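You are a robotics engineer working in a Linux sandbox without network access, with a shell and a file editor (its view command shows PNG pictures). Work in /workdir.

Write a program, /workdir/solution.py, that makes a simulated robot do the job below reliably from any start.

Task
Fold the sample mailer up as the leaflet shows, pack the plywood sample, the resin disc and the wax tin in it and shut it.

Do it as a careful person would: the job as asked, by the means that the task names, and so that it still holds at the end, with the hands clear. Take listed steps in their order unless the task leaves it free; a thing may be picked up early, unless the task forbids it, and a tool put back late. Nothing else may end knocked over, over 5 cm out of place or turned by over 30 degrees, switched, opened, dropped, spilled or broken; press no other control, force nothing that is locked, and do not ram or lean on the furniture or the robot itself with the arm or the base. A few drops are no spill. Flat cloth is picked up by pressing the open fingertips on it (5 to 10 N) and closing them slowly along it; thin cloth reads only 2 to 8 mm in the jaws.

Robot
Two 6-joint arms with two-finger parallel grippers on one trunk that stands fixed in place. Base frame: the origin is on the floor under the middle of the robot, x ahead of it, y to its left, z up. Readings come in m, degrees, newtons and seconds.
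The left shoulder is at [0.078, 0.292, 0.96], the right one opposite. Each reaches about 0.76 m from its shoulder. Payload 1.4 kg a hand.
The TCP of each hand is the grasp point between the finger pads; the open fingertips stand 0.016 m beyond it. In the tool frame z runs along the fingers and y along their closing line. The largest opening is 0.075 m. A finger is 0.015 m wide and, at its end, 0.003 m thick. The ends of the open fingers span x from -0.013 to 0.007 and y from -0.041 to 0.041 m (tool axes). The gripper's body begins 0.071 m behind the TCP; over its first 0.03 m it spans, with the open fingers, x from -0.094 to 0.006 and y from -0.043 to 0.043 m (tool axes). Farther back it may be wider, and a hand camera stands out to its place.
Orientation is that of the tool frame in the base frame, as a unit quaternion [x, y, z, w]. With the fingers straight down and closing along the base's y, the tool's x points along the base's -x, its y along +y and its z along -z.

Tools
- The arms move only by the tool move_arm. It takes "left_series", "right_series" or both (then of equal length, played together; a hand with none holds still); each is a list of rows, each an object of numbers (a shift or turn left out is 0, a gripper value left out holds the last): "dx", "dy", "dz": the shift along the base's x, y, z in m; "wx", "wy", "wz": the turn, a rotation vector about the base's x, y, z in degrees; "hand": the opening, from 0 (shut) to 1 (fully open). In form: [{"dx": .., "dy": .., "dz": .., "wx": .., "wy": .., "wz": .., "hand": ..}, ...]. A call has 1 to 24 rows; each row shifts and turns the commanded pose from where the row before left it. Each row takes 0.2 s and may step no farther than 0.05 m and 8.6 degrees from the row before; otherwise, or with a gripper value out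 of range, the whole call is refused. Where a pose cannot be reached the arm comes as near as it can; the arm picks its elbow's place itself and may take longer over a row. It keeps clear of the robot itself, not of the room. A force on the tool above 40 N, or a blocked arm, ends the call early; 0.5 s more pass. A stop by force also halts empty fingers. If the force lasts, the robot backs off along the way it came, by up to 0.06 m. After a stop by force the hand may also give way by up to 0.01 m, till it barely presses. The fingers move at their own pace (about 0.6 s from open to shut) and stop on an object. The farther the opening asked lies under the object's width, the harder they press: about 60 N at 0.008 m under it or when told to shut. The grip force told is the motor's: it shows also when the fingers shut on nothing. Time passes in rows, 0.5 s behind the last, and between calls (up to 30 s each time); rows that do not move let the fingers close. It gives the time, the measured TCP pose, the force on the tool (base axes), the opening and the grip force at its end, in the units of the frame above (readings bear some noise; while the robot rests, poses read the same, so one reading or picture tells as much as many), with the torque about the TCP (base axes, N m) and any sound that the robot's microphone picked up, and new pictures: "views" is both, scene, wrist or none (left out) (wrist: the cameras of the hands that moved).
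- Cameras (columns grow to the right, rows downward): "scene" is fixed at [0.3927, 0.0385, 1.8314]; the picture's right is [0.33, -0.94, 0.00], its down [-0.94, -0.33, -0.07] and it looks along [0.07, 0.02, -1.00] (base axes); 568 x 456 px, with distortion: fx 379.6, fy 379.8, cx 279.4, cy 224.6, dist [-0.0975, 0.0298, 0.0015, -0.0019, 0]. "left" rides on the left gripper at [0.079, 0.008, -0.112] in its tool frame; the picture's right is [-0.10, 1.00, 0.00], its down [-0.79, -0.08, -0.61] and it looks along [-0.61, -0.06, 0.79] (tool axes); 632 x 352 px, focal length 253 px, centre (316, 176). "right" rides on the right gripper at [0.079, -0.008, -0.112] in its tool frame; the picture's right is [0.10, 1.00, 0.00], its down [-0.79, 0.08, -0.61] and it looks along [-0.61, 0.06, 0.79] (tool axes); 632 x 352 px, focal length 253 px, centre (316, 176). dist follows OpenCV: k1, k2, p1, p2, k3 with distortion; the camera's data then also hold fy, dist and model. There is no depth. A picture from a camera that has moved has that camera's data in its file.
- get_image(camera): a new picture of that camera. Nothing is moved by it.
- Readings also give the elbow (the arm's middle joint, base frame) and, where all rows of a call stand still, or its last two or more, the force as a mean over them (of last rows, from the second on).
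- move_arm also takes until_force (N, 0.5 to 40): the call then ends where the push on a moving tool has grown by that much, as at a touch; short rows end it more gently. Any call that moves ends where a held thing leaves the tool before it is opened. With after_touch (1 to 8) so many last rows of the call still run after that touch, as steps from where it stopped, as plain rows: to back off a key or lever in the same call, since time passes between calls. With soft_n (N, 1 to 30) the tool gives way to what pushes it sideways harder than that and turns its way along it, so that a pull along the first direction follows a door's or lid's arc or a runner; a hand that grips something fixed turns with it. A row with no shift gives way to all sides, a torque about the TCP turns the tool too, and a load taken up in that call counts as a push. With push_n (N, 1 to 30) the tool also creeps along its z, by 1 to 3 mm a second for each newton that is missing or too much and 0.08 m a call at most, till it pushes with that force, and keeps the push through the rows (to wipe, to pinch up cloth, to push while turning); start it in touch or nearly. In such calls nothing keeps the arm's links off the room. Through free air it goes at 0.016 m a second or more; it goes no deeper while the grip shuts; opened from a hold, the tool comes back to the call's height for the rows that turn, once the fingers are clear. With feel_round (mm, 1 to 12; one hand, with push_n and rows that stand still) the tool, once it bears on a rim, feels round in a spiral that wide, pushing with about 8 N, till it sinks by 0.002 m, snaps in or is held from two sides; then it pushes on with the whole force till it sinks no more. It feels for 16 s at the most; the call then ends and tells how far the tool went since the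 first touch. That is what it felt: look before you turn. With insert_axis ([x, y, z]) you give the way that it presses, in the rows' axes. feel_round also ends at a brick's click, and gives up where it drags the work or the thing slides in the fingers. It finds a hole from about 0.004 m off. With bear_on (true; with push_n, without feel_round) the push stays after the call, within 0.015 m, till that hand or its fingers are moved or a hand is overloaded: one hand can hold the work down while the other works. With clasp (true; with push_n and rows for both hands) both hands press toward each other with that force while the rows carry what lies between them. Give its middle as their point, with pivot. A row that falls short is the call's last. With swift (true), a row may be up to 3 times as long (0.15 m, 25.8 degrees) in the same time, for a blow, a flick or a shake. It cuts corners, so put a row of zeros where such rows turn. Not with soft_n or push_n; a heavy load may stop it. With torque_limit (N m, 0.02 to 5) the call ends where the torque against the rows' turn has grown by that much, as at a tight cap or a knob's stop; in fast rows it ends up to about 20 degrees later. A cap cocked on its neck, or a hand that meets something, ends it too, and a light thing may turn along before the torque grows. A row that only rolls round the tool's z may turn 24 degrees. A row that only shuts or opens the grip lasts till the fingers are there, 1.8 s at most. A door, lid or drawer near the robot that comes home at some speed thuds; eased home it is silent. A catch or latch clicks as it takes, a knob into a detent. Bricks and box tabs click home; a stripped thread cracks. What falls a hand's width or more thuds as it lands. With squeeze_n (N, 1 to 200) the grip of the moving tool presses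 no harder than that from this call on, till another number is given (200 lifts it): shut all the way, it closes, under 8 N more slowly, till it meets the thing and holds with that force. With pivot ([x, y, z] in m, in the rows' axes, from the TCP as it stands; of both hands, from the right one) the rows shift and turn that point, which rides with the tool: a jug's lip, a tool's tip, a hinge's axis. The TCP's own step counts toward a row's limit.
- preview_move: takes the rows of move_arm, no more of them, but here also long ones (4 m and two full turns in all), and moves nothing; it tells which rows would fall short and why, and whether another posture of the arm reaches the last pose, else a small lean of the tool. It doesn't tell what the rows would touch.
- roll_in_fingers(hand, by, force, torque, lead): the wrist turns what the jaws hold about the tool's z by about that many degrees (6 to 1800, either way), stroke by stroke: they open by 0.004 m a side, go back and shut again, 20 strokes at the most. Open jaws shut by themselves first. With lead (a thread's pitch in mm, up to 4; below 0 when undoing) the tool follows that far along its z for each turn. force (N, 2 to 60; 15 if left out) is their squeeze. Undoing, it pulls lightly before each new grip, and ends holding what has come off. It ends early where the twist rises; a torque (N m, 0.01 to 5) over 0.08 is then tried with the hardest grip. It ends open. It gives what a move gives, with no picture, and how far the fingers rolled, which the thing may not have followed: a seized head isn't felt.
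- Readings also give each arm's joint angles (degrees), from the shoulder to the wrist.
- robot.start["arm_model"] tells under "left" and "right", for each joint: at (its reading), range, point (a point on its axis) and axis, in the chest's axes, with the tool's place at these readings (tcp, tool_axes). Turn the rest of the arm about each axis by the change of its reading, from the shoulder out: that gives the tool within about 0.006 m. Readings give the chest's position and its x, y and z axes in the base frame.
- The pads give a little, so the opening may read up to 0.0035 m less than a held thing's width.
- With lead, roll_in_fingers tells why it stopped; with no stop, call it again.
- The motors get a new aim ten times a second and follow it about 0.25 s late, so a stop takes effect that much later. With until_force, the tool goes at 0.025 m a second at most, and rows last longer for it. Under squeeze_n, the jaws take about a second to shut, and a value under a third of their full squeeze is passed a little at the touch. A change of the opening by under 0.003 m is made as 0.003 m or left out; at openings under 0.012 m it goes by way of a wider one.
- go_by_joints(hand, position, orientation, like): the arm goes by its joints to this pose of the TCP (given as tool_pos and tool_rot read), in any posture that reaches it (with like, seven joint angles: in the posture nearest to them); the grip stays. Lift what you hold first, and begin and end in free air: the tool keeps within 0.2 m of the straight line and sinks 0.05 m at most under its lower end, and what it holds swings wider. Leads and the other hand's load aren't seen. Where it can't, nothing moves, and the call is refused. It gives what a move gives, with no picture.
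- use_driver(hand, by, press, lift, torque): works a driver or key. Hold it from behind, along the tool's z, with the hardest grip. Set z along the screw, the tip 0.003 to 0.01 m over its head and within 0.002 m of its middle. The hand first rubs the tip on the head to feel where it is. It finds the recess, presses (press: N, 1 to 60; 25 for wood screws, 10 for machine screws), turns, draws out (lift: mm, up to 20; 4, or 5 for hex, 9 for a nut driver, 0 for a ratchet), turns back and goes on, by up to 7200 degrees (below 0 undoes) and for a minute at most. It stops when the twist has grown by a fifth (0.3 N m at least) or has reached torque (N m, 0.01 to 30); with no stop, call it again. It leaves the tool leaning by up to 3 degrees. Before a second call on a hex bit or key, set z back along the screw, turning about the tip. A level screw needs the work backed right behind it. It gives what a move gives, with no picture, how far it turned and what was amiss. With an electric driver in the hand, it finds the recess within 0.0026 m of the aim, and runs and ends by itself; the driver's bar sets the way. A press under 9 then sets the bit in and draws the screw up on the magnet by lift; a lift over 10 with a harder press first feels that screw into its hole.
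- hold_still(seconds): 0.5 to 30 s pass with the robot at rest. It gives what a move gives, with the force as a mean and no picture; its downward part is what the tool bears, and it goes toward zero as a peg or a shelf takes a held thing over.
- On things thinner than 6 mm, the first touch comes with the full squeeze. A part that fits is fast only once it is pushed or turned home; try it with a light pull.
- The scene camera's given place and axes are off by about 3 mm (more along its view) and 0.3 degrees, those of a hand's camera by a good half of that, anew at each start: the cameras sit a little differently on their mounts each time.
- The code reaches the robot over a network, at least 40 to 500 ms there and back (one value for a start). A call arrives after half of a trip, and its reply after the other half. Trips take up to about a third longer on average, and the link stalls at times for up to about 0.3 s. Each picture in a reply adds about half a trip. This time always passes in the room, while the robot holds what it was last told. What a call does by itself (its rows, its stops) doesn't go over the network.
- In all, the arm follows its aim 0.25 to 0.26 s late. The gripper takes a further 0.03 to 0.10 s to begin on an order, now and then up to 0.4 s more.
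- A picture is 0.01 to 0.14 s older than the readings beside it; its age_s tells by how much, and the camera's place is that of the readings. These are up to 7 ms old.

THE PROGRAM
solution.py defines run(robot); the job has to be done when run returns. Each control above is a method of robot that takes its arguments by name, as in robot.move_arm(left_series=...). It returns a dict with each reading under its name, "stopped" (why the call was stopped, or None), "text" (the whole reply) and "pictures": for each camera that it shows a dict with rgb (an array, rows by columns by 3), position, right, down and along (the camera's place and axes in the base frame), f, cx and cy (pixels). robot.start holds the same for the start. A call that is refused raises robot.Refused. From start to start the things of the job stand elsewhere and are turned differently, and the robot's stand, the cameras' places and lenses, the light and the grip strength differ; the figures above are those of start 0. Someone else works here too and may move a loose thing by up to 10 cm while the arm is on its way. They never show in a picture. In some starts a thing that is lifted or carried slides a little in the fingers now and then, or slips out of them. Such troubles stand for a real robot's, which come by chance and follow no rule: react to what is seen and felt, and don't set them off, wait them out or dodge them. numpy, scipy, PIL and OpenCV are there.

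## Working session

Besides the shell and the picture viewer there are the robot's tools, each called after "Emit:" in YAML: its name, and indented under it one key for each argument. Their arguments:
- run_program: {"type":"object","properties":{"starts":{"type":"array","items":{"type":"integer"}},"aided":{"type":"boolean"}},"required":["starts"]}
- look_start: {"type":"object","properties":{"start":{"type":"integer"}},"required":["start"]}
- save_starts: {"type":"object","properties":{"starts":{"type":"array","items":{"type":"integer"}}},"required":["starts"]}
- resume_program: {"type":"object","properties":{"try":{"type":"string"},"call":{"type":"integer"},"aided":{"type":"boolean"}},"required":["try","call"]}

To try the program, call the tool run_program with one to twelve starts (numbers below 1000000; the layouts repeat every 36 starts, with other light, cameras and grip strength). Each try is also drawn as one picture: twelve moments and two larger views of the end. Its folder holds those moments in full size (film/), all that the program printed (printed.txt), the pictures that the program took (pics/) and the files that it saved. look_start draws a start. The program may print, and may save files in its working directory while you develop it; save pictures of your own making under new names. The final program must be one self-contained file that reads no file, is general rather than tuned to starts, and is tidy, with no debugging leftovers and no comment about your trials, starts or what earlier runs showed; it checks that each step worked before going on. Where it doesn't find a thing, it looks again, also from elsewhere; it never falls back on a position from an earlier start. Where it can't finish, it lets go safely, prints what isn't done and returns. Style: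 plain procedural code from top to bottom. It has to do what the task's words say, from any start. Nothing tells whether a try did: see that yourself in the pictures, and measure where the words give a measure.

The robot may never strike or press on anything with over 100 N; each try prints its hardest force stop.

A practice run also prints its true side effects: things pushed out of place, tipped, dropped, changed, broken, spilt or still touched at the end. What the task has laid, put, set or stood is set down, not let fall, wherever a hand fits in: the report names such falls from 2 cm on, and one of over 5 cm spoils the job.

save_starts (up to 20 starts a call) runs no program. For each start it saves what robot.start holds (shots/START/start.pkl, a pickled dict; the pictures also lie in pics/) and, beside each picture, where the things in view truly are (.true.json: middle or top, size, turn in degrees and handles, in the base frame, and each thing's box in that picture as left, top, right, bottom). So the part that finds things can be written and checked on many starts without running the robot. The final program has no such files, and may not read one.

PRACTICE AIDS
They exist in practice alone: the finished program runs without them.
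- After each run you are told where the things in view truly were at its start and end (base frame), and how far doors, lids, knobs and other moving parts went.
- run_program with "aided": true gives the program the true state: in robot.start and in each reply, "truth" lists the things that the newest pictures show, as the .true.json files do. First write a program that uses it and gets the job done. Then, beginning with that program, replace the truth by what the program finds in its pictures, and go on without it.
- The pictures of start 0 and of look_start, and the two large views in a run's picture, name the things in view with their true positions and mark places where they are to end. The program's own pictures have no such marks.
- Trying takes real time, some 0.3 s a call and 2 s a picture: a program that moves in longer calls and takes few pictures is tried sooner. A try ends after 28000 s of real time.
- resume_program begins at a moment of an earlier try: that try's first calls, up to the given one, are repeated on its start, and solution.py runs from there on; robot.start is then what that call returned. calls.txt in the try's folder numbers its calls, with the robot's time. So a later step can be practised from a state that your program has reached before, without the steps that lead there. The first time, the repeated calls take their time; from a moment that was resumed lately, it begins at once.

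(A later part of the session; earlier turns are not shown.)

```bash
cd /workdir && cat src/b_see.py
```

```text
# ---------------------------------------------------------------- seeing
# One state vector, with its covariance, holds the mailer's pose and creases, the offsets of each arm's joints, the
# errors of the cameras' mounts, and the play that is new in each picture. Every picture refines it.

POSE = slice(0, 3)
FOLDS = slice(3, 19)
OFFSETS = {"left": slice(19, 25), "right": slice(25, 31)}
MOUNT = {"left": slice(31, 37), "right": slice(37, 43), "scene": slice(43, 49)}
PLAY = slice(49, 55)


def start_state():
    spread = np.zeros(55)
    spread[POSE], spread[FOLDS], spread[PLAY] = (10, 10, 3), 0.3, (0.3, 0.3, 0.3, 0.6, 0.6, 0.6)
    spread[MOUNT["scene"]] = 0.3, 0.3, 0.3, 3, 3, 4
    for hand in HANDS:
        spread[OFFSETS[hand]] = 0.5, 0.5, 0.7, 2, 2, 2.5
        spread[MOUNT[hand]] = 0.2, 0.2, 0.2, 1.6, 1.6, 1.6
    S.update(x=np.zeros(55), cov=np.diag(spread ** 2), grey={}, sighted=set())


def folds():
    return dict(zip(CREASES, S["x"][FOLDS]))


def reset(index, value, spread):
    S["x"][index] = value
    S["cov"][index, :] = S["cov"][:, index] = 0
    S["cov"][index, index] = spread ** 2


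def expect(angles, spread):
    """Says where creases should stand now, and how sure that is."""
    for name, angle in angles.items():
        reset(FOLDS.start + CREASES.index(name), angle, spread)


def may_have_slid(distance, angle):
    S["cov"][POSE, POSE] += np.diag([distance, distance, angle]) ** 2


def mailer_frame():
    x, y, yaw = S["x"][POSE]
    return turn([0, 0, yaw]), np.array([x, y, TABLE])


def joints(hand):
    return np.delete(np.array(S["reply"][hand + "_joint angles"], float), 2)


def read_pose(hand):
    reply = S["reply"]
    return np.array(reply[hand + "_tool_pos"]) * 1000, Rotation.from_quat(reply[hand + "_tool_rot"]).as_matrix()


def true_arm(hand):
    """The arm as it truly stands: its reading, put right by the joints' offsets."""
    position, tool = read_pose(hand)
    plain, plain_tool, _, _ = forward(hand, joints(hand))
    true, true_tool, points, axes = forward(hand, joints(hand) + S["x"][OFFSETS[hand]])
    return position + true - plain, true_tool @ plain_tool.T @ tool, points, axes


def camera(name, picture):
    """Where the camera truly is, and the twists (state index, axis, point) by which the state moves it."""
    axes = np.array([picture["right"], picture["down"], picture["along"]], float).T
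    place, mount, twists = np.array(picture["position"]) * 1000, S["x"][MOUNT[name]], []
    if name in HANDS:
        position, tool = read_pose(name)
        true, true_tool, points, joint_axes = true_arm(name)
        play = S["x"][PLAY]
        r = turn(play[:3]) @ true_tool @ tool.T
        place, axes = true + play[3:] + r @ (place - position), r @ axes
        twists += [(OFFSETS[name].start + j, joint_axes[j], points[j]) for j in range(6)]
        twists += [(PLAY.start + j, np.eye(3)[j % 3], true if j < 3 else None) for j in range(6)]
    twists += [(MOUNT[name].start + j, axes[:, j % 3], place if j < 3 else None) for j in range(6)]
    return {"place": place + axes @ mount[3:], "axes": axes @ turn(mount[:3]), "twists": twists,
            "f": np.array([picture["f"], picture.get("fy", picture["f"])]),
            "centre": np.array([picture["cx"], picture["cy"]]), "dist": picture.get("dist"),
            "shape": picture["rgb"].shape[:2]}


def project(cam, points):
    local = (points - cam["place"]) @ cam["axes"]
    flat = local[..., :2] / np.maximum(local[..., 2:], 5.0)
    if cam["dist"] is not None:
        k1, k2, p1, p2, k3 = cam["dist"]
        x, y = flat[..., 0], flat[..., 1]
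        r2 = np.minimum(x * x + y * y, 1.6)
        gain = 1 + k1 * r2 + k2 * r2 ** 2 + k3 * r2 ** 3
        flat = np.stack([x * gain + 2 * p1 * x * y + p2 * (r2 + 2 * x * x),
                         y * gain + p1 * (r2 + 2 * y * y) + 2 * p2 * x * y], -1)
    return flat * cam["f"] + cam["centre"]


def sample(image, pixels):
    pixels = np.clip(pixels, -9000, 9000).astype(np.float32)
    return cv2.remap(image, pixels[..., 0], pixels[..., 1], cv2.INTER_LINEAR, borderValue=np.nan)


def paint(mask, cam, points, convex=True):
    """Fills the picture of a polygon, or of a convex body, as far as it lies before the camera."""
    depth = (points - cam["place"]) @ cam["axes"][:, 2] - 10
    kept = []
    for i in range(len(points)):
        if depth[i] >= 0:
            kept.append(points[i])
        for j in range(i) if convex else [(i + 1) % len(points)]:
            if depth[i] * depth[j] < 0:
                kept.append(points[i] + (points[j] - points[i]) * depth[i] / (depth[i] - depth[j]))
    if len(kept) > 2:
        pixels = np.round(np.clip(project(cam, np.array(kept)), -20000, 20000) * 4).astype(np.int32)
        cv2.fillPoly(mask, [cv2.convexHull(pixels) if convex else pixels], 1, shift=2)


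def robot_mask(name, cam):
    """The pixels that the robot's own arms may cover."""
    mask = np.zeros(cam["shape"], np.uint8)
    ball = np.array([[x, y, z] for x in (-1, 0, 1) for y in (-1, 0, 1) for z in (-1, 0, 1) if (x + y + z) % 2], float)
    ball /= np.linalg.norm(ball, axis=1)[:, None]
    for hand in HANDS:
        position, tool, points, axes = true_arm(hand)
        for piece in hand_hulls(S["reply"][hand + "_opening"] * 1000):
            paint(mask, cam, position + (piece + (hand != name) * 3 * np.sign(piece - piece.mean(0))) @ tool.T)
        if hand != name:
            rods = [(points[1], points[2], 55), (points[2], points[3], 55), (points[3], points[4], 70),
                    (points[4], position + tool @ [-44, 0, -110], 50),
                    (points[4], points[4] + 65 * SIDE[hand] * axes[4], 48),
                    (position + tool @ [0, 0, -125], position + tool @ [85, 0, -118], 22)]
            for a, b, radius in rods:
                paint(mask, cam, np.vstack([a + radius * ball, b + radius * ball]))
    if name in HANDS:
        mask[255:, 170:470] = 1
    else:
        paint(mask, cam, np.array([[x, y, z] for x in (-130, 168) for y in (-400, 400) for z in (850, 920)], float))
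    return cv2.dilate(mask, np.ones((9, 9) if name in HANDS else (3, 3))) > 0


def view_of(name, picture):
    """A picture's camera and its logarithmic colours, NaN behind the robot."""
    cam = camera(name, picture)
    logs = np.log(cv2.GaussianBlur(picture["rgb"].astype(np.float32), (0, 0), 0.7) + 2)
    logs[robot_mask(name, cam)] = np.nan
    return {"name": name, "cam": cam, "logs": logs}


def from_above(view, xs, ys, height=0.0):
    """The view's colours on a level grid: rows along x, columns along y."""
    points = np.stack([*np.meshgrid(xs, ys, indexing="ij"), np.full((len(xs), len(ys)), TABLE + height)], -1)
    logs = sample(view["logs"], project(view["cam"], points))
    logs[(points - view["cam"]["place"]) @ view["cam"]["axes"][:, 2] < 25] = np.nan
    return logs


def hues(view, logs):
    """How much redder than blue, and greener than red, these colours are than the table: the same in shade."""
    if view["name"] not in S["grey"]:
        table = from_above(view, np.arange(360, 550, 4), np.arange(-440, 440, 4)).reshape(-1, 3)
        table = table[table.min(1) > 3.4] @ np.array([[1, -1], [0, 1], [-1, 0]])
        if len(table) < 300:
            return np.zeros((2, *logs.shape[:-1]), np.float32) * np.nan
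        S["grey"][view["name"]] = np.median(table[abs(table[:, 0] - np.percentile(table[:, 0], 15)) < 0.13], 0)
    red, green = S["grey"][view["name"]].astype(np.float32)
    return logs[..., 0] - logs[..., 2] - red, logs[..., 1] - logs[..., 0] - green


def card_map(view, logs):
    """1 on card, 0 on the grey table, NaN behind the robot."""
    card = np.clip(hues(view, logs)[0] / 0.38, 0, 1)
    card[logs.max(-1) < 3] = 0
    return card


def silhouette(cam, angles):
    """The pixels that the mailer covers with its creases at these angles, and the panels' frames."""
    r, origin = mailer_frame()
    frames = [(r @ a, r @ b + origin) for a, b in panel_frames(angles).values()]
    mask = np.zeros(cam["shape"], np.uint8)
    for (a, b), (_, _, _, corners) in zip(frames, PANELS.values()):
        for face in (-CARD / 2, CARD / 2):
            paint(mask, cam, (corners + [0, 0, face]) @ a.T + b, convex=False)
    return mask, frames


def outline(cam):
    """The points of the mailer's outline in this view: places, pixels, outward directions, sample numbers."""
    mask, frames = silhouette(cam, folds())
    turns, shifts = np.array([a for a, _ in frames])[EDGE_PANEL], np.array([b for _, b in frames])[EDGE_PANEL]
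    points = np.einsum("nij,nj->ni", turns, EDGE) + shifts
    outward, face = np.einsum("nij,nj->ni", turns, EDGE_NORMAL), turns[:, :, 2]
    pixels = project(cam, points)
    along = project(cam, points + np.cross(face, outward)) - pixels
    stride = np.linalg.norm(along, axis=1) + 1e-9
    normals = np.c_[along[:, 1], -along[:, 0]] / stride[:, None]
    normals *= np.sign(((project(cam, points + outward) - pixels) * normals).sum(1))[:, None]
    points = points + face * CARD / 2 * np.sign(((project(cam, points + face) - pixels) * normals).sum(1))[:, None]
    pixels = project(cam, points)
    beyond = sample(mask.astype(np.float32), pixels[:, None] + normals[:, None] * np.array([2.5, 5])[:, None])
    seen = np.flatnonzero((beyond.max(1) < 0.3) & ((points - cam["place"]) @ cam["axes"][:, 2] > 25) & (stride > 0.1))
    return points[seen], pixels[seen], normals[seen], seen


def slopes(cam, points, pixels, normals, seen):
    """How far each outline point moves along its direction, in pixels, for each element of the state."""
    gradient = np.stack([((project(cam, points + 0.1 * e) - pixels) * normals).sum(1) / 0.1 for e in np.eye(3)], 1)
    r, origin = mailer_frame()
    frames = panel_frames(folds())
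    table = np.zeros((len(points), len(S["x"])))
    table[:, :2] = gradient[:, :2]
    table[:, 2] = np.radians(np.cross(points - origin, gradient)[:, 2])
    for k, name in enumerate(CREASES):
        (a, b), (_, point, axis, _) = frames[name], PANELS[name]
        lever = points - origin - r @ (a @ point + b)
        table[:, FOLDS.start + k] = np.radians(np.cross(lever, gradient) @ (r @ a @ axis)) * CARRIED[k, seen]
    for index, axis, point in cam["twists"]:
        table[:, index] = -(gradient @ axis if point is None else np.radians(np.cross(points - point, gradient) @ axis))
    return table


def find_edges(card, pixels, normals, reach):
    """The nearest step from card to no card along each direction, within reach: its distance and strength."""
    steps = np.arange(-reach.max() - 2, reach.max() + 2.1, 0.5)
    profile = sample(card, pixels[:, None] + steps[None, :, None] * normals[:, None])
    drop, steps = np.nan_to_num(profile[:, :-8] - profile[:, 8:]), steps[4:-4]
    best = (drop * (abs(steps) <= reach[:, None]) * (1 - 0.3 * abs(steps) / reach[:, None])).argmax(1)
    strength = drop[np.arange(len(best)), best] * (abs(steps[best]) <= reach)
    weight = np.clip(drop - 0.6 * strength[:, None], 0, 1) * (abs(np.arange(len(steps)) - best[:, None]) < 7)
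    return (weight * steps).sum(1) / (weight.sum(1) + 1e-9), strength


def refine(name, picture, card, prior, reaches):
    """Fits the state to the picture's edges.

    Returns the information matrix, the number of outline points that are matched, and which are not hidden."""
    inverse_cov = np.linalg.inv(S["cov"])
    for limit in reaches:
        cam = camera(name, picture)
        points, pixels, normals, seen = outline(cam)
        if len(seen) < 8:
            return inverse_cov, 0, np.zeros(1)
        table = slopes(cam, points, pixels, normals, seen)
        reach = np.clip(2.5 * np.sqrt(((table @ S["cov"]) * table).sum(1)) + 2, 3, limit)
        gap, strength = find_edges(card, pixels, normals, reach)
        found, step = strength > 0.35, np.zeros(len(prior))
        for _ in range(4):
            weight = found * 0.3 / (1 + ((gap - table @ step) / np.maximum(0.8, reach / 4)) ** 2)
            information = inverse_cov + table.T @ (table * weight[:, None])
            step = np.linalg.solve(information, table.T @ (weight * gap) + inverse_cov @ (prior - S["x"]))
        S["x"] = S["x"] + step
    visible = np.isfinite(sample(card, pixels[:, None] + normals[:, None] * np.array([-3, 3])[:, None]).sum(1))
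    return information, (found & (abs(gap - table @ step) < 1.8)).sum(), visible


def rough_aim(name, picture, card):
    """A first guess at a wrist's offsets, from a search for the turn that puts card inside the outline."""
    cam = camera(name, picture)
    points, pixels, normals, seen = outline(cam)
    table = slopes(cam, points, pixels, normals, seen)[:, OFFSETS[name]][:, 3:]
    guesses = np.stack(np.meshgrid(*[np.arange(-7, 7.1, 1.0)] * 3), -1).reshape(-1, 3)
    moved = pixels + (guesses @ table.T)[..., None] * normals
    score = np.nansum(sample(card, moved - 6 * normals) - sample(card, moved + 6 * normals), 1)
    S["x"][OFFSETS[name]][3:] += guesses[np.argmax(score - 0.2 * (guesses ** 2).sum(1))]


def sight_fingers(hand, picture):
    """Finds how the camera sits on its mount, from where the open fingers show in its picture."""
    dark = -np.log(cv2.GaussianBlur(picture["rgb"].astype(np.float32).mean(2), (0, 0), 0.6) + 8)
    position, tool, _, _ = true_arm(hand)
    shift = S["x"][MOUNT[hand]][3:]
    for reach in (10.0, 7.0, 4.0, 3.0, 2.0):
        cam, points, normals = camera(hand, picture), [], []
        for side in (1, -1):
            corners = position + (FINGER_END + [0, S["reply"][hand + "_opening"] * 500, 0]) * [1, side, 1] @ tool.T
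            pixels = project(cam, corners)
            ring = cv2.convexHull(pixels.astype(np.float32), returnPoints=False)[:, 0]
            for i, j in zip(ring, np.roll(ring, -1)):
                run, length = pixels[j] - pixels[i], np.linalg.norm(pixels[j] - pixels[i])
                count = max(1, int(length / 3)) if min(i, j) < 4 else 0
                points += [corners[i] + (corners[j] - corners[i]) * (k + 0.5) / count for k in range(count)]
                normals += [np.array([run[1], -run[0]]) / length] * count
        points, normals = np.array(points), np.array(normals)
        pixels = project(cam, points)
        table = np.stack([((project(cam, points - axis) - pixels) * normals).sum(1) for axis in cam["axes"].T], 1)
        gap, strength = find_edges(dark, pixels, normals, np.full(len(points), reach))
        weight = (strength > 0.15) / (1 + (gap / (reach / 2)) ** 2)
        shift += np.linalg.solve(table.T @ (table * weight[:, None]) + 0.2 * np.eye(3),
                                 table.T @ (weight * gap) - 0.2 * shift)
    for j in range(3):
        reset(MOUNT[hand].start + 3 + j, shift[j], 0.5 if weight.mean() > 0.5 else 1.6)


def use_picture(name, picture):
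    """Refines the state from one picture; says which share of the outline lay where it should, None if hidden."""
    first = name in HANDS and name not in S["sighted"]
    for j, spread in enumerate((0.3, 0.3, 0.3, 0.6, 0.6, 0.6)):
        reset(PLAY.start + j, 0.0, spread)
    if first:
        sight_fingers(name, picture)
    view = view_of(name, picture)
    card, prior = card_map(view, view["logs"]), S["x"].copy()
    if first:
        rough_aim(name, picture, card)
    information, count, visible = refine(name, picture, card, prior, (24, 18, 13, 9, 6, 4, 3, 3))
    share = count / max(1, visible.sum())
    if visible.mean() < 0.3 and share < 0.8 or count < 20 or share < 0.5:
        S["x"] = prior
        return None if visible.mean() < 0.3 else 0.0
    S["cov"] = np.linalg.inv(information)
    S["sighted"].add(name)
    return share


def coverage(pictures, guesses):
    """For each set of angles, how much more card than table the mailer would cover in the pictures."""
    scores = np.zeros(len(guesses))
    for name, picture in pictures.items():
        view = view_of(name, picture)
        cam = view["cam"]
        area = min(np.linalg.norm(cam["place"] - mailer_frame()[1]) / cam["f"][0], 1.5) ** 2
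        evidence = area * np.nan_to_num(2 * card_map(view, view["logs"]) - 1)
        scores += [evidence[silhouette(cam, {**folds(), **guess})[0] > 0].sum() for guess in guesses]
    return scores


def belief():
    return {"x": S["x"].copy(), "cov": S["cov"].copy()}


def recall(state):
    S.update(x=state["x"].copy(), cov=state["cov"].copy())


def use_pictures(pictures, guesses):
    """Refines the state from several pictures, starting from a guess if that explains them far better.

    Returns the share of the outline that was matched in each picture that has it in view."""
    def fit(guess):
        recall(before)
        expect(guess, 6)
        matched = [use_picture(name, picture) for name, picture in pictures.items()]
        return [share for share in matched if share is not None] or [0.0]

    before = belief()
    shares = fit({})
    if not guesses:
        return shares
    scores, kept = coverage(pictures, [{}, *guesses]), belief()
    if scores.max() > scores[0] + 350:
        note('guess', guesses[scores[1:].argmax()], round(scores.max() - scores[0]))
        return fit(guesses[scores[1:].argmax()])
    if min(shares) < 0.7:
        recall(before)
        anew = fit(guesses[coverage(pictures, guesses).argmax()])
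        note('rival', shares, anew, round(coverage(pictures, [{}])[0] - scores[0]))
        if coverage(pictures, [{}])[0] - scores[0] + 1500 * (sum(anew) - sum(shares)) > 350:
            return anew
        recall(kept)
    return shares


def photo(name):
    reply = S["robot"].get_image(camera=name)
    S["clicks"] += reply["text"].count("click")
    return reply["pictures"][name]


def shoot(name):
    return view_of(name, photo(name))


def look(*names, guesses=()):
    """Takes new pictures and refines the state from them, as use_pictures does.

    guesses are the ways in which creases may stand if the last step went wrong. A mailer that is not where it
    was is sought all over the table."""
    pictures, before = {name: photo(name) for name in names}, belief()
    shares = use_pictures(pictures, guesses)
    if names[0] != "scene" and shares[0] < 0.6:
        recall(before)
        may_have_slid(6, 2)
        return look("scene", *names, guesses=guesses)
    if names[0] == "scene" and shares[0] < 0.8:
        near = belief()
        recall(before)
        if find_mailer(view_of("scene", pictures["scene"])) > 0.3:
            anew = use_pictures(pictures, guesses)
            note('sought', S["x"][POSE], np.array(anew) * 100, 'near', near["x"][POSE], np.array(shares) * 100)
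            if anew[0] > max(0.8, shares[0] + 0.1):
                return anew
        recall(near)
    return shares
```

Emit:
run_program:
  starts: [69,81,84,88,143,125,99,93,90,91,76,82]
  aided: true

```text
start 69: the program ran to its end; ended at 833 s after 758 calls; force stops 0; side effects: none; picture: runs/073_start69/film.png
truly, at the start (base frame, m): sample mailer middle [0.399, 0.128, 0.741], turned -70.0 degrees; plywood sample middle [0.456, -0.244, 0.749], turned 120.0 degrees; sample mailer inside top [0.402, 0.129, 0.743], turned -70.0 degrees; resin disc middle [0.413, -0.139, 0.748], turned -38.0 degrees; wax tin middle [0.368, 0.415, 0.749], turned -22.0 degrees; sample mailer left front ear middle [0.29, 0.212, 0.741], turned to -0.0 degrees (shut 90.0, open 0.0); sample mailer left outer wall middle [0.356, 0.248, 0.741], turned to -0.0 degrees (shut 90.0, open 0.0); sample mailer right front ear middle [0.368, -0.005, 0.741], turned to -0.0 degrees (shut 90.0, open 0.0); sample mailer left wall top middle [0.345, 0.279, 0.741], turned to -0.0 degrees (shut 90.0, open 0.0); sample mailer front wall middle [0.328, 0.103, 0.741], turned to 0.0 degrees (shut 90.0, open 0.0); sample mailer left back ear middle [0.43, 0.261, 0.741], turned to 0.0 degrees (shut 90.0, open 0.0); sample mailer left inner wall middle [0.334, 0.308, 0.741], turned to -0.0 degrees (shut 90.0, open 0.0); sample mailer back wall middle [0.47, 0.154, 0.741], turned to -0.0 degrees (shut 90.0, open 0.0); sample mailer right wall top middle [0.452, -0.022, 0.741], turned to -0.0 degrees (shut 90.0, open 0.0); sample mailer right inner wall middle [0.463, -0.052, 0.741], turned to -0.0 degrees (shut 90.0, open 0.0); sample mailer right outer wall middle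 [0.441, 0.008, 0.741], turned to -0.0 degrees (shut 90.0, open 0.0)
truly, at the end (base frame, m): sample mailer left wall top middle [0.411, 0.121, 0.8], turned to 85.6 degrees (shut 90.0, open 0.0); sample mailer left outer wall middle [0.411, 0.125, 0.771], turned to 89.5 degrees (shut 90.0, open 0.0); sample mailer left inner wall middle [0.41, 0.117, 0.772], turned to 93.6 degrees (shut 90.0, open 0.0); sample mailer right wall top middle [0.406, -0.069, 0.799], turned to 94.5 degrees (shut 90.0, open 0.0); sample mailer right outer wall middle [0.406, -0.072, 0.771], turned to 89.5 degrees (shut 90.0, open 0.0); sample mailer right inner wall middle [0.406, -0.065, 0.771], turned to 84.8 degrees (shut 90.0, open 0.0); sample mailer right lid wing middle [0.408, -0.059, 0.776], turned to 94.3 degrees (shut 90.0, open 0.0); sample mailer front wall middle [0.361, 0.027, 0.77], turned to 89.1 degrees (shut 90.0, open 0.0); sample mailer lid middle [0.409, 0.026, 0.797], turned to 91.5 degrees (shut 90.0, open 0.0); sample mailer back wall middle [0.454, 0.025, 0.771], turned to 91.3 degrees (shut 90.0, open 0.0)
truly, parts that move: sample mailer left front ear turns from 90 (shut) to 0 (open) degrees: -0 at the start, -9.4 to 156.7 on the way, 89.4 at the end; sample mailer left outer wall turns from 90 (shut) to 0 (open) degrees: -0 at the start, -0.1 to 90.5 on the way, 89.5 at the end; sample mailer right front ear turns from 90 (shut) to 0 (open) degrees: -0 at the start, -9.4 to 164 on the way, 89.4 at the end; sample mailer left wall top turns from 90 (shut) to 0 (open) degrees: -0 at the start, -0 to 149.7 on the way, 85.6 at the end; sample mailer front wall turns from 90 (shut) to 0 (open) degrees: 0 at the start, 0 to 139.3 on the way, 89.1 at the end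; sample mailer left back ear turns from 90 (shut) to 0 (open) degrees: 0 at the start, -1.1 to 143.7 on the way, 89.4 at the end; sample mailer left inner wall turns from 90 (shut) to 0 (open) degrees: -0 at the start, -0 to 112.6 on the way, 93.6 at the end; sample mailer back wall turns from 90 (shut) to 0 (open) degrees: -0 at the start, -0.7 to 91.4 on the way, 91.3 at the end
The mailer is folded, packed and shut.

start 81: the program ran to its end; ended at 914 s after 736 calls; force stops 0; side effects: none; picture: runs/073_start81/film.png
truly, at the start (base frame, m): sample mailer middle [0.448, 0.101, 0.741], turned -99.0 degrees; plywood sample middle [0.486, -0.219, 0.749], turned -88.0 degrees; sample mailer inside top [0.452, 0.1, 0.743], turned -99.0 degrees; resin disc middle [0.349, -0.08, 0.748], turned -128.0 degrees; wax tin middle [0.432, 0.445, 0.749], turned -43.0 degrees; sample mailer right front ear middle [0.357, -0.001, 0.741], turned to -0.0 degrees (shut 90.0, open 0.0); sample mailer left front ear middle [0.394, 0.226, 0.741], turned to -0.0 degrees (shut 90.0, open 0.0); sample mailer front wall middle [0.374, 0.113, 0.741], turned to 0.0 degrees (shut 90.0, open 0.0); sample mailer right wall top middle [0.423, -0.057, 0.741], turned to -0.0 degrees (shut 90.0, open 0.0); sample mailer right inner wall middle [0.418, -0.088, 0.741], turned to -0.0 degrees (shut 90.0, open 0.0); sample mailer right outer wall middle [0.428, -0.025, 0.741], turned to -0.0 degrees (shut 90.0, open 0.0); sample mailer left outer wall middle [0.469, 0.227, 0.741], turned to -0.0 degrees (shut 90.0, open 0.0); sample mailer left wall top middle [0.474, 0.259, 0.741], turned to -0.0 degrees (shut 90.0, open 0.0); sample mailer left inner wall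 middle [0.479, 0.29, 0.741], turned to -0.0 degrees (shut 90.0, open 0.0); sample mailer left back ear middle [0.54, 0.202, 0.741], turned to 0.0 degrees (shut 90.0, open 0.0); sample mailer back wall middle [0.523, 0.089, 0.741], turned to -0.0 degrees (shut 90.0, open 0.0)
truly, at the end (base frame, m): sample mailer left wall top middle [0.421, 0.108, 0.799], turned to 94.5 degrees (shut 90.0, open 0.0); sample mailer left outer wall middle [0.421, 0.111, 0.771], turned to 89.5 degrees (shut 90.0, open 0.0); sample mailer right wall top middle [0.42, -0.083, 0.799], turned to 94.2 degrees (shut 90.0, open 0.0); sample mailer left lid wing middle [0.423, 0.098, 0.777], turned to 93.7 degrees (shut 90.0, open 0.0); sample mailer right outer wall middle [0.42, -0.086, 0.771], turned to 89.5 degrees (shut 90.0, open 0.0); sample mailer right inner wall middle [0.421, -0.079, 0.771], turned to 85.1 degrees (shut 90.0, open 0.0); sample mailer right lid wing middle [0.422, -0.073, 0.777], turned to 93.9 degrees (shut 90.0, open 0.0); sample mailer front wall middle [0.374, 0.013, 0.77], turned to 89.1 degrees (shut 90.0, open 0.0); sample mailer lid middle [0.421, 0.013, 0.797], turned to 91.3 degrees (shut 90.0, open 0.0)
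truly, parts that move: sample mailer right front ear turns from 90 (shut) to 0 (open) degrees: -0 at the start, -9.7 to 168.8 on the way, 89.5 at the end; sample mailer left front ear turns from 90 (shut) to 0 (open) degrees: -0 at the start, -9.7 to 156.9 on the way, 89.4 at the end; sample mailer front wall turns from 90 (shut) to 0 (open) degrees: 0 at the start, 0 to 139.4 on the way, 89.1 at the end; sample mailer right wall top turns from 90 (shut) to 0 (open) degrees: -0 at the start, -0 to 152.9 on the way, 94.2 at the end; sample mailer right inner wall turns from 90 (shut) to 0 (open) degrees: -0 at the start, -0 to 112.7 on the way, 85.1 at the end; sample mailer right outer wall turns from 90 (shut) to 0 (open) degrees: -0 at the start, -0.2 to 90.4 on the way, 89.5 at the end; sample mailer left outer wall turns from 90 (shut) to 0 (open) degrees: -0 at the start, -0.1 to 90.4 on the way, 89.5 at the end; sample mailer left wall top turns from 90 (shut) to 0 (open) degrees: -0 at the start, -0.1 to 153.4 on the way, 94.5 at the end
The mailer is folded, packed and shut.

start 84: the program ran to its end; ended at 996 s after 793 calls; force stops 0; side effects: none; picture: runs/073_start84/film.png
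truly, at the start (base frame, m): sample mailer middle [0.41, 0.075, 0.741], turned -158.0 degrees; plywood sample middle [0.284, -0.331, 0.749], turned -171.0 degrees; sample mailer inside top [0.412, 0.072, 0.743], turned -158.0 degrees; resin disc middle [0.325, -0.234, 0.748], turned -9.0 degrees; wax tin middle [0.298, 0.228, 0.749], turned -36.0 degrees; sample mailer right front ear middle [0.276, 0.101, 0.741], turned to -0.0 degrees (shut 90.0, open 0.0); sample mailer front wall middle [0.382, 0.145, 0.741], turned to 0.0 degrees (shut 90.0, open 0.0); sample mailer right outer wall middle [0.292, 0.027, 0.741], turned to -0.0 degrees (shut 90.0, open 0.0); sample mailer right lid wing middle [0.366, -0.103, 0.741], turned to 0.0 degrees (shut 90.0, open 0.0); sample mailer right wall top middle [0.262, 0.015, 0.741], turned to -0.0 degrees (shut 90.0, open 0.0); sample mailer right inner wall middle [0.233, 0.003, 0.741], turned to -0.0 degrees (shut 90.0, open 0.0); sample mailer right back ear middle [0.331, -0.036, 0.741], turned to 0.0 degrees (shut 90.0, open 0.0); sample mailer back wall middle [0.439, 0.005, 0.741], turned to -0.0 degrees (shut 90.0, open 0.0); sample mailer tuck flap middle [0.493, -0.128, 0.741], turned to -0.0 degrees (shut 90.0, open 0.0); sample mailer lid middle [0.466, -0.063, 0.741], turned to -0.0 degrees (shut 90.0, open 0.0); sample mailer left front ear middle [0.489, 0.187, 0.741], turned to -0.0 degrees (shut 90.0, open 0.0)
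truly, at the end (base frame, m): sample mailer left wall top middle [0.423, 0.111, 0.799], turned to 94.6 degrees (shut 90.0, open 0.0); sample mailer left outer wall middle [0.423, 0.114, 0.771], turned to 89.5 degrees (shut 90.0, open 0.0); sample mailer left inner wall middle [0.423, 0.107, 0.771], turned to 84.6 degrees (shut 90.0, open 0.0); sample mailer left lid wing middle [0.425, 0.101, 0.777], turned to 93.1 degrees (shut 90.0, open 0.0); sample mailer right wall top middle [0.421, -0.08, 0.799], turned to 94.3 degrees (shut 90.0, open 0.0); sample mailer right outer wall middle [0.421, -0.083, 0.771], turned to 89.5 degrees (shut 90.0, open 0.0); sample mailer right inner wall middle [0.421, -0.076, 0.771], turned to 85.0 degrees (shut 90.0, open 0.0); sample mailer right lid wing middle [0.422, -0.07, 0.776], turned to 94.8 degrees (shut 90.0, open 0.0); sample mailer front wall middle [0.375, 0.016, 0.77], turned to 89.1 degrees (shut 90.0, open 0.0); sample mailer lid middle [0.422, 0.016, 0.797], turned to 91.5 degrees (shut 90.0, open 0.0); sample mailer back wall middle [0.468, 0.015, 0.771], turned to 91.3 degrees (shut 90.0, open 0.0)
truly, parts that move: sample mailer right front ear turns from 90 (shut) to 0 (open) degrees: -0 at the start, -11.9 to 169.2 on the way, 89.4 at the end; sample mailer front wall turns from 90 (shut) to 0 (open) degrees: 0 at the start, -0.1 to 140.5 on the way, 89.1 at the end; sample mailer right outer wall turns from 90 (shut) to 0 (open) degrees: -0 at the start, -0.2 to 90.4 on the way, 89.5 at the end; sample mailer right lid wing turns from 90 (shut) to 0 (open) degrees: 0 at the start, -0.7 to 164.5 on the way, 94.8 at the end; sample mailer right wall top turns from 90 (shut) to 0 (open) degrees: -0 at the start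, -0.1 to 152.1 on the way, 94.3 at the end; sample mailer right inner wall turns from 90 (shut) to 0 (open) degrees: -0 at the start, -0.5 to 111.4 on the way, 85 at the end; sample mailer right back ear turns from 90 (shut) to 0 (open) degrees: 0 at the start, -5 to 152.9 on the way, 89.4 at the end; sample mailer back wall turns from 90 (shut) to 0 (open) degrees: -0 at the start, -0.5 to 91.4 on the way, 91.3 at the end
The mailer is folded, packed and shut.

start 88: the program ran to its end; ended at 1305 s after 839 calls; force stops 0; side effects: none; picture: runs/073_start88/film.png
truly, at the start (base frame, m): sample mailer middle [0.34, 0.067, 0.741], turned 134.0 degrees; plywood sample middle [0.381, -0.15, 0.749], turned 10.0 degrees; sample mailer inside top [0.338, 0.064, 0.743], turned 134.0 degrees; resin disc middle [0.481, -0.192, 0.748], turned 172.0 degrees; wax tin middle [0.302, 0.326, 0.749], turned -68.0 degrees; sample mailer right outer wall middle [0.252, 0.158, 0.741], turned to -0.0 degrees (shut 90.0, open 0.0); sample mailer right front ear middle [0.314, 0.201, 0.741], turned to -0.0 degrees (shut 90.0, open 0.0); sample mailer front wall middle [0.395, 0.119, 0.741], turned to 0.0 degrees (shut 90.0, open 0.0); sample mailer right wall top middle [0.229, 0.182, 0.741], turned to -0.0 degrees (shut 90.0, open 0.0); sample mailer right back ear middle [0.207, 0.098, 0.741], turned to 0.0 degrees (shut 90.0, open 0.0); sample mailer back wall middle [0.286, 0.014, 0.741], turned to -0.0 degrees (shut 90.0, open 0.0); sample mailer right inner wall middle [0.208, 0.204, 0.741], turned to 0.0 degrees (shut 90.0, open 0.0); sample mailer right lid wing middle [0.158, 0.041, 0.741], turned to 0.0 degrees (shut 90.0, open 0.0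); sample mailer lid middle [0.233, -0.037, 0.741], turned to -0.0 degrees (shut 90.0, open 0.0); sample mailer left front ear middle [0.473, 0.035, 0.741], turned to -0.0 degrees (shut 90.0, open 0.0); sample mailer left outer wall middle [0.429, -0.025, 0.741], turned to -0.0 degrees (shut 90.0, open 0.0)
truly, at the end (base frame, m): sample mailer left wall top middle [0.44, 0.11, 0.799], turned to 94.3 degrees (shut 90.0, open 0.0); sample mailer left outer wall middle [0.44, 0.114, 0.771], turned to 89.5 degrees (shut 90.0, open 0.0); sample mailer left inner wall middle [0.44, 0.107, 0.771], turned to 85.0 degrees (shut 90.0, open 0.0); sample mailer left lid wing middle [0.441, 0.101, 0.777], turned to 92.0 degrees (shut 90.0, open 0.0); sample mailer right wall top middle [0.423, -0.079, 0.799], turned to 94.4 degrees (shut 90.0, open 0.0); sample mailer right outer wall middle [0.423, -0.083, 0.771], turned to 89.5 degrees (shut 90.0, open 0.0); sample mailer right inner wall middle [0.424, -0.076, 0.771], turned to 84.8 degrees (shut 90.0, open 0.0); sample mailer front wall middle [0.385, 0.02, 0.77], turned to 89.1 degrees (shut 90.0, open 0.0); sample mailer lid middle [0.432, 0.015, 0.797], turned to 91.4 degrees (shut 90.0, open 0.0)
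truly, parts that move: sample mailer right outer wall turns from 90 (shut) to 0 (open) degrees: -0 at the start, -0.2 to 90.4 on the way, 89.5 at the end; sample mailer right front ear turns from 90 (shut) to 0 (open) degrees: -0 at the start, -15.3 to 166.1 on the way, 89.4 at the end; sample mailer front wall turns from 90 (shut) to 0 (open) degrees: 0 at the start, -0.2 to 142.1 on the way, 89.1 at the end; sample mailer right wall top turns from 90 (shut) to 0 (open) degrees: -0 at the start, -0.1 to 99.2 on the way, 94.4 at the end; sample mailer right back ear turns from 90 (shut) to 0 (open) degrees: 0 at the start, -5.2 to 150.3 on the way, 89.4 at the end; sample mailer back wall turns from 90 (shut) to 0 (open) degrees: -0 at the start, -0.7 to 91.4 on the way, 91.3 at the end; sample mailer right inner wall turns from 90 (shut) to 0 (open) degrees: 0 at the start, -1.6 to 111.5 on the way, 84.8 at the end; sample mailer right lid wing turns from 90 (shut) to 0 (open) degrees: 0 at the start, -1.5 to 162.8 on the way, 94.6 at the end
The mailer is folded, packed and shut.

start 143: the program ran to its end; ended at 1439 s after 997 calls; force stops 0; side effects: none; picture: runs/073_start143/film.png
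truly, at the start (base frame, m): sample mailer middle [0.571, 0.182, 0.741], turned 110.0 degrees; plywood sample middle [0.702, -0.19, 0.749], turned -7.0 degrees; sample mailer inside top [0.567, 0.181, 0.743], turned 110.0 degrees; resin disc middle [0.579, -0.193, 0.748], turned -15.0 degrees; wax tin middle [0.532, 0.46, 0.749], turned 81.0 degrees; sample mailer right lid wing middle [0.394, 0.234, 0.741], turned to 0.0 degrees (shut 90.0, open 0.0); sample mailer tuck flap middle [0.364, 0.108, 0.741], turned to -0.0 degrees (shut 90.0, open 0.0); sample mailer lid middle [0.43, 0.132, 0.741], turned to -0.0 degrees (shut 90.0, open 0.0); sample mailer right back ear middle [0.463, 0.266, 0.741], turned to 0.0 degrees (shut 90.0, open 0.0); sample mailer back wall middle [0.5, 0.157, 0.741], turned to -0.0 degrees (shut 90.0, open 0.0); sample mailer left lid wing middle [0.467, 0.031, 0.741], turned to 0.0 degrees (shut 90.0, open 0.0); sample mailer right outer wall middle [0.528, 0.302, 0.741], turned to -0.0 degrees (shut 90.0, open 0.0); sample mailer right wall top middle [0.517, 0.333, 0.741], turned to -0.0 degrees (shut 90.0, open 0.0); sample mailer right inner wall middle [0.507, 0.363, 0.741], turned to -0.0 degrees (shut 90.0, open 0.0); sample mailer left back ear middle [0.54, 0.049, 0.741], turned to 0.0 degrees (shut 90.0, open 0.0); sample mailer right front ear middle [0.602, 0.316, 0.741], turned to -0.0 degrees (shut 90.0, open 0.0)
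truly, at the end (base frame, m): sample mailer right wall top middle [0.423, -0.102, 0.799], turned to 94.7 degrees (shut 90.0, open 0.0); sample mailer left wall top middle [0.424, 0.089, 0.799], turned to 94.3 degrees (shut 90.0, open 0.0); sample mailer right outer wall middle [0.423, -0.105, 0.771], turned to 89.5 degrees (shut 90.0, open 0.0); sample mailer left outer wall middle [0.424, 0.092, 0.771], turned to 89.5 degrees (shut 90.0, open 0.0); sample mailer right inner wall middle [0.423, -0.098, 0.771], turned to 84.6 degrees (shut 90.0, open 0.0); sample mailer left inner wall middle [0.424, 0.085, 0.771], turned to 85.0 degrees (shut 90.0, open 0.0); sample mailer left lid wing middle [0.426, 0.079, 0.777], turned to 94.2 degrees (shut 90.0, open 0.0); sample mailer front wall middle [0.377, -0.006, 0.77], turned to 89.1 degrees (shut 90.0, open 0.0); sample mailer lid middle [0.424, -0.007, 0.797], turned to 91.5 degrees (shut 90.0, open 0.0)
truly, parts that move: sample mailer right lid wing turns from 90 (shut) to 0 (open) degrees: 0 at the start, -2 to 163 on the way, 94.4 at the end; sample mailer tuck flap turns from 90 (shut) to 0 (open) degrees: -0 at the start, -2.3 to 135.7 on the way, 88.1 at the end; sample mailer lid turns from 90 (shut) to 0 (open) degrees: -0 at the start, -11.8 to 91.5 on the way, 91.5 at the end; sample mailer right back ear turns from 90 (shut) to 0 (open) degrees: 0 at the start, -4.8 to 150.3 on the way, 89.4 at the end; sample mailer back wall turns from 90 (shut) to 0 (open) degrees: -0 at the start, -0.3 to 91.4 on the way, 91.3 at the end; sample mailer left lid wing turns from 90 (shut) to 0 (open) degrees: 0 at the start, 0 to 162.1 on the way, 94.2 at the end; sample mailer right outer wall turns from 90 (shut)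 to 0 (open) degrees: -0 at the start, -0.2 to 90.4 on the way, 89.5 at the end; sample mailer right wall top turns from 90 (shut) to 0 (open) degrees: -0 at the start, -0.1 to 98.4 on the way, 94.7 at the end
The mailer is folded, packed and shut.

start 125: the program ran to its end; ended at 1045 s after 901 calls; force stops 0; side effects: none; picture: runs/073_start125/film.png
truly, at the start (base frame, m): sample mailer middle [0.541, 0.167, 0.741], turned 113.0 degrees; plywood sample middle [0.544, -0.222, 0.749], turned 151.0 degrees; sample mailer inside top [0.537, 0.165, 0.743], turned 113.0 degrees; resin disc middle [0.579, -0.127, 0.748], turned 147.0 degrees; wax tin middle [0.481, 0.42, 0.749], turned -179.0 degrees; sample mailer right lid wing middle [0.361, 0.209, 0.741], turned to 0.0 degrees (shut 90.0, open 0.0); sample mailer right back ear middle [0.428, 0.244, 0.741], turned to 0.0 degrees (shut 90.0, open 0.0); sample mailer lid middle [0.403, 0.109, 0.741], turned to -0.0 degrees (shut 90.0, open 0.0); sample mailer tuck flap middle [0.338, 0.082, 0.741], turned to -0.0 degrees (shut 90.0, open 0.0); sample mailer back wall middle [0.471, 0.137, 0.741], turned to -0.0 degrees (shut 90.0, open 0.0); sample mailer right outer wall middle [0.492, 0.284, 0.741], turned to -0.0 degrees (shut 90.0, open 0.0); sample mailer right wall top middle [0.479, 0.314, 0.741], turned to -0.0 degrees (shut 90.0, open 0.0); sample mailer right inner wall middle [0.467, 0.343, 0.741], turned to -0.0 degrees (shut 90.0, open 0.0); sample mailer left lid wing middle [0.444, 0.01, 0.741], turned to 0.0 degrees (shut 90.0, open 0.0); sample mailer right front ear middle [0.565, 0.301, 0.741], turned to -0.0 degrees (shut 90.0, open 0.0); sample mailer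 left back ear middle [0.517, 0.032, 0.741], turned to 0.0 degrees (shut 90.0, open 0.0)
truly, at the end (base frame, m): sample mailer left wall top middle [0.427, 0.112, 0.799], turned to 93.9 degrees (shut 90.0, open 0.0); sample mailer left outer wall middle [0.426, 0.116, 0.771], turned to 89.5 degrees (shut 90.0, open 0.0); sample mailer left inner wall middle [0.427, 0.108, 0.771], turned to 85.3 degrees (shut 90.0, open 0.0); sample mailer left lid wing middle [0.428, 0.103, 0.777], turned to 94.1 degrees (shut 90.0, open 0.0); sample mailer right wall top middle [0.431, -0.078, 0.799], turned to 94.4 degrees (shut 90.0, open 0.0); sample mailer right outer wall middle [0.432, -0.081, 0.771], turned to 89.5 degrees (shut 90.0, open 0.0); sample mailer right inner wall middle [0.431, -0.074, 0.771], turned to 84.9 degrees (shut 90.0, open 0.0); sample mailer front wall middle [0.382, 0.016, 0.77], turned to 89.1 degrees (shut 90.0, open 0.0); sample mailer lid middle [0.429, 0.017, 0.797], turned to 91.5 degrees (shut 90.0, open 0.0)
truly, parts that move: sample mailer right lid wing turns from 90 (shut) to 0 (open) degrees: 0 at the start, -2 to 161.9 on the way, 93.2 at the end; sample mailer right back ear turns from 90 (shut) to 0 (open) degrees: 0 at the start, -5.7 to 151.2 on the way, 89.4 at the end; sample mailer lid turns from 90 (shut) to 0 (open) degrees: -0 at the start, -11.6 to 91.5 on the way, 91.5 at the end; sample mailer tuck flap turns from 90 (shut) to 0 (open) degrees: -0 at the start, -1.6 to 137.8 on the way, 88.1 at the end; sample mailer back wall turns from 90 (shut) to 0 (open) degrees: -0 at the start, -0.1 to 91.3 on the way, 91.3 at the end; sample mailer right outer wall turns from 90 (shut) to 0 (open) degrees: -0 at the start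, -0.2 to 90.4 on the way, 89.5 at the end; sample mailer right wall top turns from 90 (shut) to 0 (open) degrees: -0 at the start, -0 to 99.2 on the way, 94.4 at the end; sample mailer right inner wall turns from 90 (shut) to 0 (open) degrees: -0 at the start, -1.6 to 111.8 on the way, 84.9 at the end
The mailer is folded, packed and shut.

start 99: the program ran to its end; ended at 1057 s after 871 calls; force stops 0; side effects: none; picture: runs/073_start99/film.png
truly, at the start (base frame, m): sample mailer middle [0.358, 0.069, 0.741], turned 104.0 degrees; plywood sample middle [0.393, -0.27, 0.749], turned -3.0 degrees; sample mailer inside top [0.354, 0.068, 0.743], turned 104.0 degrees; resin disc middle [0.278, -0.392, 0.748], turned -107.0 degrees; wax tin middle [0.223, 0.306, 0.749], turned -46.0 degrees; sample mailer back wall middle [0.284, 0.051, 0.741], turned to -0.0 degrees (shut 90.0, open 0.0); sample mailer right back ear middle [0.258, 0.163, 0.741], turned to 0.0 degrees (shut 90.0, open 0.0); sample mailer front wall middle [0.431, 0.088, 0.741], turned to 0.0 degrees (shut 90.0, open 0.0); sample mailer right outer wall middle [0.327, 0.193, 0.741], turned to -0.0 degrees (shut 90.0, open 0.0); sample mailer lid middle [0.213, 0.033, 0.741], turned to -0.0 degrees (shut 90.0, open 0.0); sample mailer right front ear middle [0.402, 0.199, 0.741], turned to -0.0 degrees (shut 90.0, open 0.0); sample mailer right wall top middle [0.319, 0.225, 0.741], turned to -0.0 degrees (shut 90.0, open 0.0); sample mailer right lid wing middle [0.187, 0.138, 0.741], turned to 0.0 degrees (shut 90.0, open 0.0); sample mailer left back ear middle [0.314, -0.06, 0.741], turned to 0.0 degrees (shut 90.0, open 0.0); sample mailer left outer wall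 middle [0.389, -0.054, 0.741], turned to -0.0 degrees (shut 90.0, open 0.0); sample mailer left inner wall middle [0.404, -0.116, 0.741], turned to -0.0 degrees (shut 90.0, open 0.0)
truly, at the end (base frame, m): sample mailer left wall top middle [0.44, 0.104, 0.799], turned to 94.6 degrees (shut 90.0, open 0.0); sample mailer right wall top middle [0.427, -0.086, 0.799], turned to 94.6 degrees (shut 90.0, open 0.0); sample mailer left outer wall middle [0.44, 0.107, 0.771], turned to 89.5 degrees (shut 90.0, open 0.0); sample mailer right outer wall middle [0.427, -0.089, 0.771], turned to 89.5 degrees (shut 90.0, open 0.0); sample mailer left inner wall middle [0.439, 0.1, 0.771], turned to 84.7 degrees (shut 90.0, open 0.0); sample mailer left lid wing middle [0.441, 0.096, 0.777], turned to 89.9 degrees (shut 90.0, open 0.0); sample mailer right inner wall middle [0.427, -0.082, 0.771], turned to 84.7 degrees (shut 90.0, open 0.0); sample mailer right lid wing middle [0.429, -0.076, 0.777], turned to 93.7 degrees (shut 90.0, open 0.0); sample mailer front wall middle [0.386, 0.012, 0.77], turned to 89.1 degrees (shut 90.0, open 0.0); sample mailer lid middle [0.434, 0.009, 0.797], turned to 91.4 degrees (shut 90.0, open 0.0)
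truly, parts that move: sample mailer back wall turns from 90 (shut) to 0 (open) degrees: -0 at the start, -0.2 to 91.4 on the way, 91.3 at the end; sample mailer right back ear turns from 90 (shut) to 0 (open) degrees: 0 at the start, -5.1 to 153.9 on the way, 89.4 at the end; sample mailer front wall turns from 90 (shut) to 0 (open) degrees: 0 at the start, -0.1 to 140 on the way, 89.1 at the end; sample mailer right outer wall turns from 90 (shut) to 0 (open) degrees: -0 at the start, -0.2 to 90.4 on the way, 89.5 at the end; sample mailer lid turns from 90 (shut) to 0 (open) degrees: -0 at the start, -12.5 to 91.5 on the way, 91.4 at the end; sample mailer right front ear turns from 90 (shut) to 0 (open) degrees: -0 at the start, -10.9 to 160.5 on the way, 89.4 at the end; sample mailer right wall top turns from 90 (shut) to 0 (open) degrees: -0 at the start, -0.1 to 155.7 on the way, 94.6 at the end; sample mailer right lid wing turns from 90 (shut) to 0 (open) degrees: 0 at the start, -1.7 to 162.4 on the way, 93.7 at the end
The mailer is folded, packed and shut.

start 93: the program ran to its end; ended at 908 s after 857 calls; force stops 0; side effects: none; picture: runs/073_start93/film.png
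truly, at the start (base frame, m): sample mailer middle [0.375, 0.155, 0.741], turned 88.0 degrees; plywood sample middle [0.468, -0.105, 0.749], turned -156.0 degrees; sample mailer inside top [0.371, 0.156, 0.743], turned 88.0 degrees; resin disc middle [0.535, -0.206, 0.748], turned 93.0 degrees; wax tin middle [0.272, 0.456, 0.749], turned 145.0 degrees; sample mailer right back ear middle [0.305, 0.273, 0.741], turned to 0.0 degrees (shut 90.0, open 0.0); sample mailer right lid wing middle [0.23, 0.268, 0.741], turned to 0.0 degrees (shut 90.0, open 0.0); sample mailer right outer wall middle [0.379, 0.283, 0.741], turned to -0.0 degrees (shut 90.0, open 0.0); sample mailer right wall top middle [0.381, 0.315, 0.741], turned to -0.0 degrees (shut 90.0, open 0.0); sample mailer back wall middle [0.299, 0.158, 0.741], turned to -0.0 degrees (shut 90.0, open 0.0); sample mailer right inner wall middle [0.382, 0.347, 0.741], turned to -0.0 degrees (shut 90.0, open 0.0); sample mailer lid middle [0.226, 0.161, 0.741], turned to -0.0 degrees (shut 90.0, open 0.0); sample mailer right front ear middle [0.453, 0.268, 0.741], turned to -0.0 degrees (shut 90.0, open 0.0); sample mailer tuck flap middle [0.155, 0.163, 0.741], turned to -0.0 degrees (shut 90.0, open 0.0); sample mailer front wall middle [0.45, 0.153, 0.741], turned to 0.0 degrees (shut 90.0, open 0.0); sample mailer left back ear middle [0.297, 0.043, 0.741], turned to 0.0 degrees (shut 90.0, open 0.0)
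truly, at the end (base frame, m): sample mailer middle [0.411, -0.008, 0.741], turned -93.0 degrees; sample mailer left wall top middle [0.416, 0.087, 0.799], turned to 94.4 degrees (shut 90.0, open 0.0); sample mailer right wall top middle [0.406, -0.103, 0.799], turned to 94.4 degrees (shut 90.0, open 0.0); sample mailer left outer wall middle [0.416, 0.09, 0.771], turned to 89.5 degrees (shut 90.0, open 0.0); sample mailer right outer wall middle [0.406, -0.106, 0.771], turned to 89.5 degrees (shut 90.0, open 0.0); sample mailer left inner wall middle [0.416, 0.083, 0.771], turned to 84.8 degrees (shut 90.0, open 0.0); sample mailer left lid wing middle [0.417, 0.077, 0.777], turned to 94.0 degrees (shut 90.0, open 0.0); sample mailer right inner wall middle [0.406, -0.099, 0.771], turned to 84.9 degrees (shut 90.0, open 0.0); sample mailer right lid wing middle [0.408, -0.094, 0.776], turned to 94.0 degrees (shut 90.0, open 0.0); sample mailer front wall middle [0.364, -0.006, 0.77], turned to 89.1 degrees (shut 90.0, open 0.0); sample mailer lid middle [0.411, -0.008, 0.797], turned to 91.5 degrees (shut 90.0, open 0.0)
truly, parts that move: sample mailer right back ear turns from 90 (shut) to 0 (open) degrees: 0 at the start, -5.2 to 153.3 on the way, 89.4 at the end; sample mailer right lid wing turns from 90 (shut) to 0 (open) degrees: 0 at the start, -0.9 to 163.9 on the way, 94 at the end; sample mailer right outer wall turns from 90 (shut) to 0 (open) degrees: -0 at the start, -0.2 to 90.4 on the way, 89.5 at the end; sample mailer right wall top turns from 90 (shut) to 0 (open) degrees: -0 at the start, -0.3 to 152.2 on the way, 94.4 at the end; sample mailer back wall turns from 90 (shut) to 0 (open) degrees: -0 at the start, -0.6 to 91.4 on the way, 91.3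 at the end; sample mailer right inner wall turns from 90 (shut) to 0 (open) degrees: -0 at the start, -1 to 112.1 on the way, 84.9 at the end; sample mailer lid turns from 90 (shut) to 0 (open) degrees: -0 at the start, -14.7 to 91.5 on the way, 91.5 at the end; sample mailer right front ear turns from 90 (shut) to 0 (open) degrees: -0 at the start, -11.9 to 165.8 on the way, 89.4 at the end
The mailer is folded, packed and shut.

start 90: the program ran to its end; ended at 838 s after 776 calls; force stops 0; side effects: none; picture: runs/073_start90/film.png
truly, at the start (base frame, m): sample mailer middle [0.422, 0.082, 0.741], turned -45.0 degrees; plywood sample middle [0.304, -0.176, 0.749], turned -133.0 degrees; sample mailer inside top [0.425, 0.085, 0.743], turned -45.0 degrees; resin disc middle [0.402, -0.172, 0.748], turned -59.0 degrees; wax tin middle [0.31, 0.343, 0.749], turned 15.0 degrees; sample mailer right front ear middle [0.452, -0.051, 0.741], turned to -0.0 degrees (shut 90.0, open 0.0); sample mailer front wall middle [0.369, 0.029, 0.741], turned to 0.0 degrees (shut 90.0, open 0.0); sample mailer left outer wall middle [0.331, 0.172, 0.741], turned to -0.0 degrees (shut 90.0, open 0.0); sample mailer left front ear middle [0.288, 0.111, 0.741], turned to -0.0 degrees (shut 90.0, open 0.0); sample mailer left wall top middle [0.308, 0.195, 0.741], turned to -0.0 degrees (shut 90.0, open 0.0); sample mailer left inner wall middle [0.286, 0.217, 0.741], turned to -0.0 degrees (shut 90.0, open 0.0); sample mailer left back ear middle [0.392, 0.216, 0.741], turned to 0.0 degrees (shut 90.0, open 0.0); sample mailer right outer wall middle [0.513, -0.007, 0.741], turned to -0.0 degrees (shut 90.0, open 0.0); sample mailer right wall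 top middle [0.536, -0.03, 0.741], turned to -0.0 degrees (shut 90.0, open 0.0); sample mailer right inner wall middle [0.558, -0.052, 0.741], turned to -0.0 degrees (shut 90.0, open 0.0); sample mailer back wall middle [0.475, 0.136, 0.741], turned to -0.0 degrees (shut 90.0, open 0.0)
truly, at the end (base frame, m): sample mailer left wall top middle [0.412, 0.118, 0.799], turned to 94.5 degrees (shut 90.0, open 0.0); sample mailer left outer wall middle [0.412, 0.122, 0.771], turned to 89.5 degrees (shut 90.0, open 0.0); sample mailer left inner wall middle [0.412, 0.115, 0.771], turned to 84.8 degrees (shut 90.0, open 0.0); sample mailer left lid wing middle [0.414, 0.109, 0.777], turned to 93.6 degrees (shut 90.0, open 0.0); sample mailer right wall top middle [0.417, -0.072, 0.799], turned to 94.4 degrees (shut 90.0, open 0.0); sample mailer right outer wall middle [0.417, -0.075, 0.771], turned to 89.5 degrees (shut 90.0, open 0.0); sample mailer right inner wall middle [0.417, -0.068, 0.771], turned to 84.9 degrees (shut 90.0, open 0.0); sample mailer right lid wing middle [0.419, -0.062, 0.777], turned to 94.7 degrees (shut 90.0, open 0.0); sample mailer lid middle [0.415, 0.023, 0.797], turned to 91.3 degrees (shut 90.0, open 0.0); sample mailer front wall middle [0.368, 0.022, 0.77], turned to 89.1 degrees (shut 90.0, open 0.0); sample mailer back wall middle [0.461, 0.024, 0.771], turned to 91.3 degrees (shut 90.0, open 0.0)
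truly, parts that move: sample mailer right front ear turns from 90 (shut) to 0 (open) degrees: -0 at the start, -5.1 to 164.1 on the way, 89.4 at the end; sample mailer front wall turns from 90 (shut) to 0 (open) degrees: 0 at the start, 0 to 137.2 on the way, 89.1 at the end; sample mailer left outer wall turns from 90 (shut) to 0 (open) degrees: -0 at the start, -0.1 to 90.4 on the way, 89.5 at the end; sample mailer left front ear turns from 90 (shut) to 0 (open) degrees: -0 at the start, -5.1 to 156.1 on the way, 89.4 at the end; sample mailer left wall top turns from 90 (shut) to 0 (open) degrees: -0 at the start, -0 to 151.1 on the way, 94.5 at the end; sample mailer left inner wall turns from 90 (shut) to 0 (open) degrees: -0 at the start, -1.6 to 112.1 on the way, 84.8 at the end; sample mailer left back ear turns from 90 (shut) to 0 (open) degrees: 0 at the start, -1.1 to 147.7 on the way, 89.4 at the end; sample mailer right outer wall turns from 90 (shut) to 0 (open) degrees: -0 at the start, -0.2 to 90.4 on the way, 89.5 at the end
The mailer is folded, packed and shut.

start 91: the program ran to its end; ended at 1113 s after 847 calls; force stops 0; side effects: none; picture: runs/073_start91/film.png
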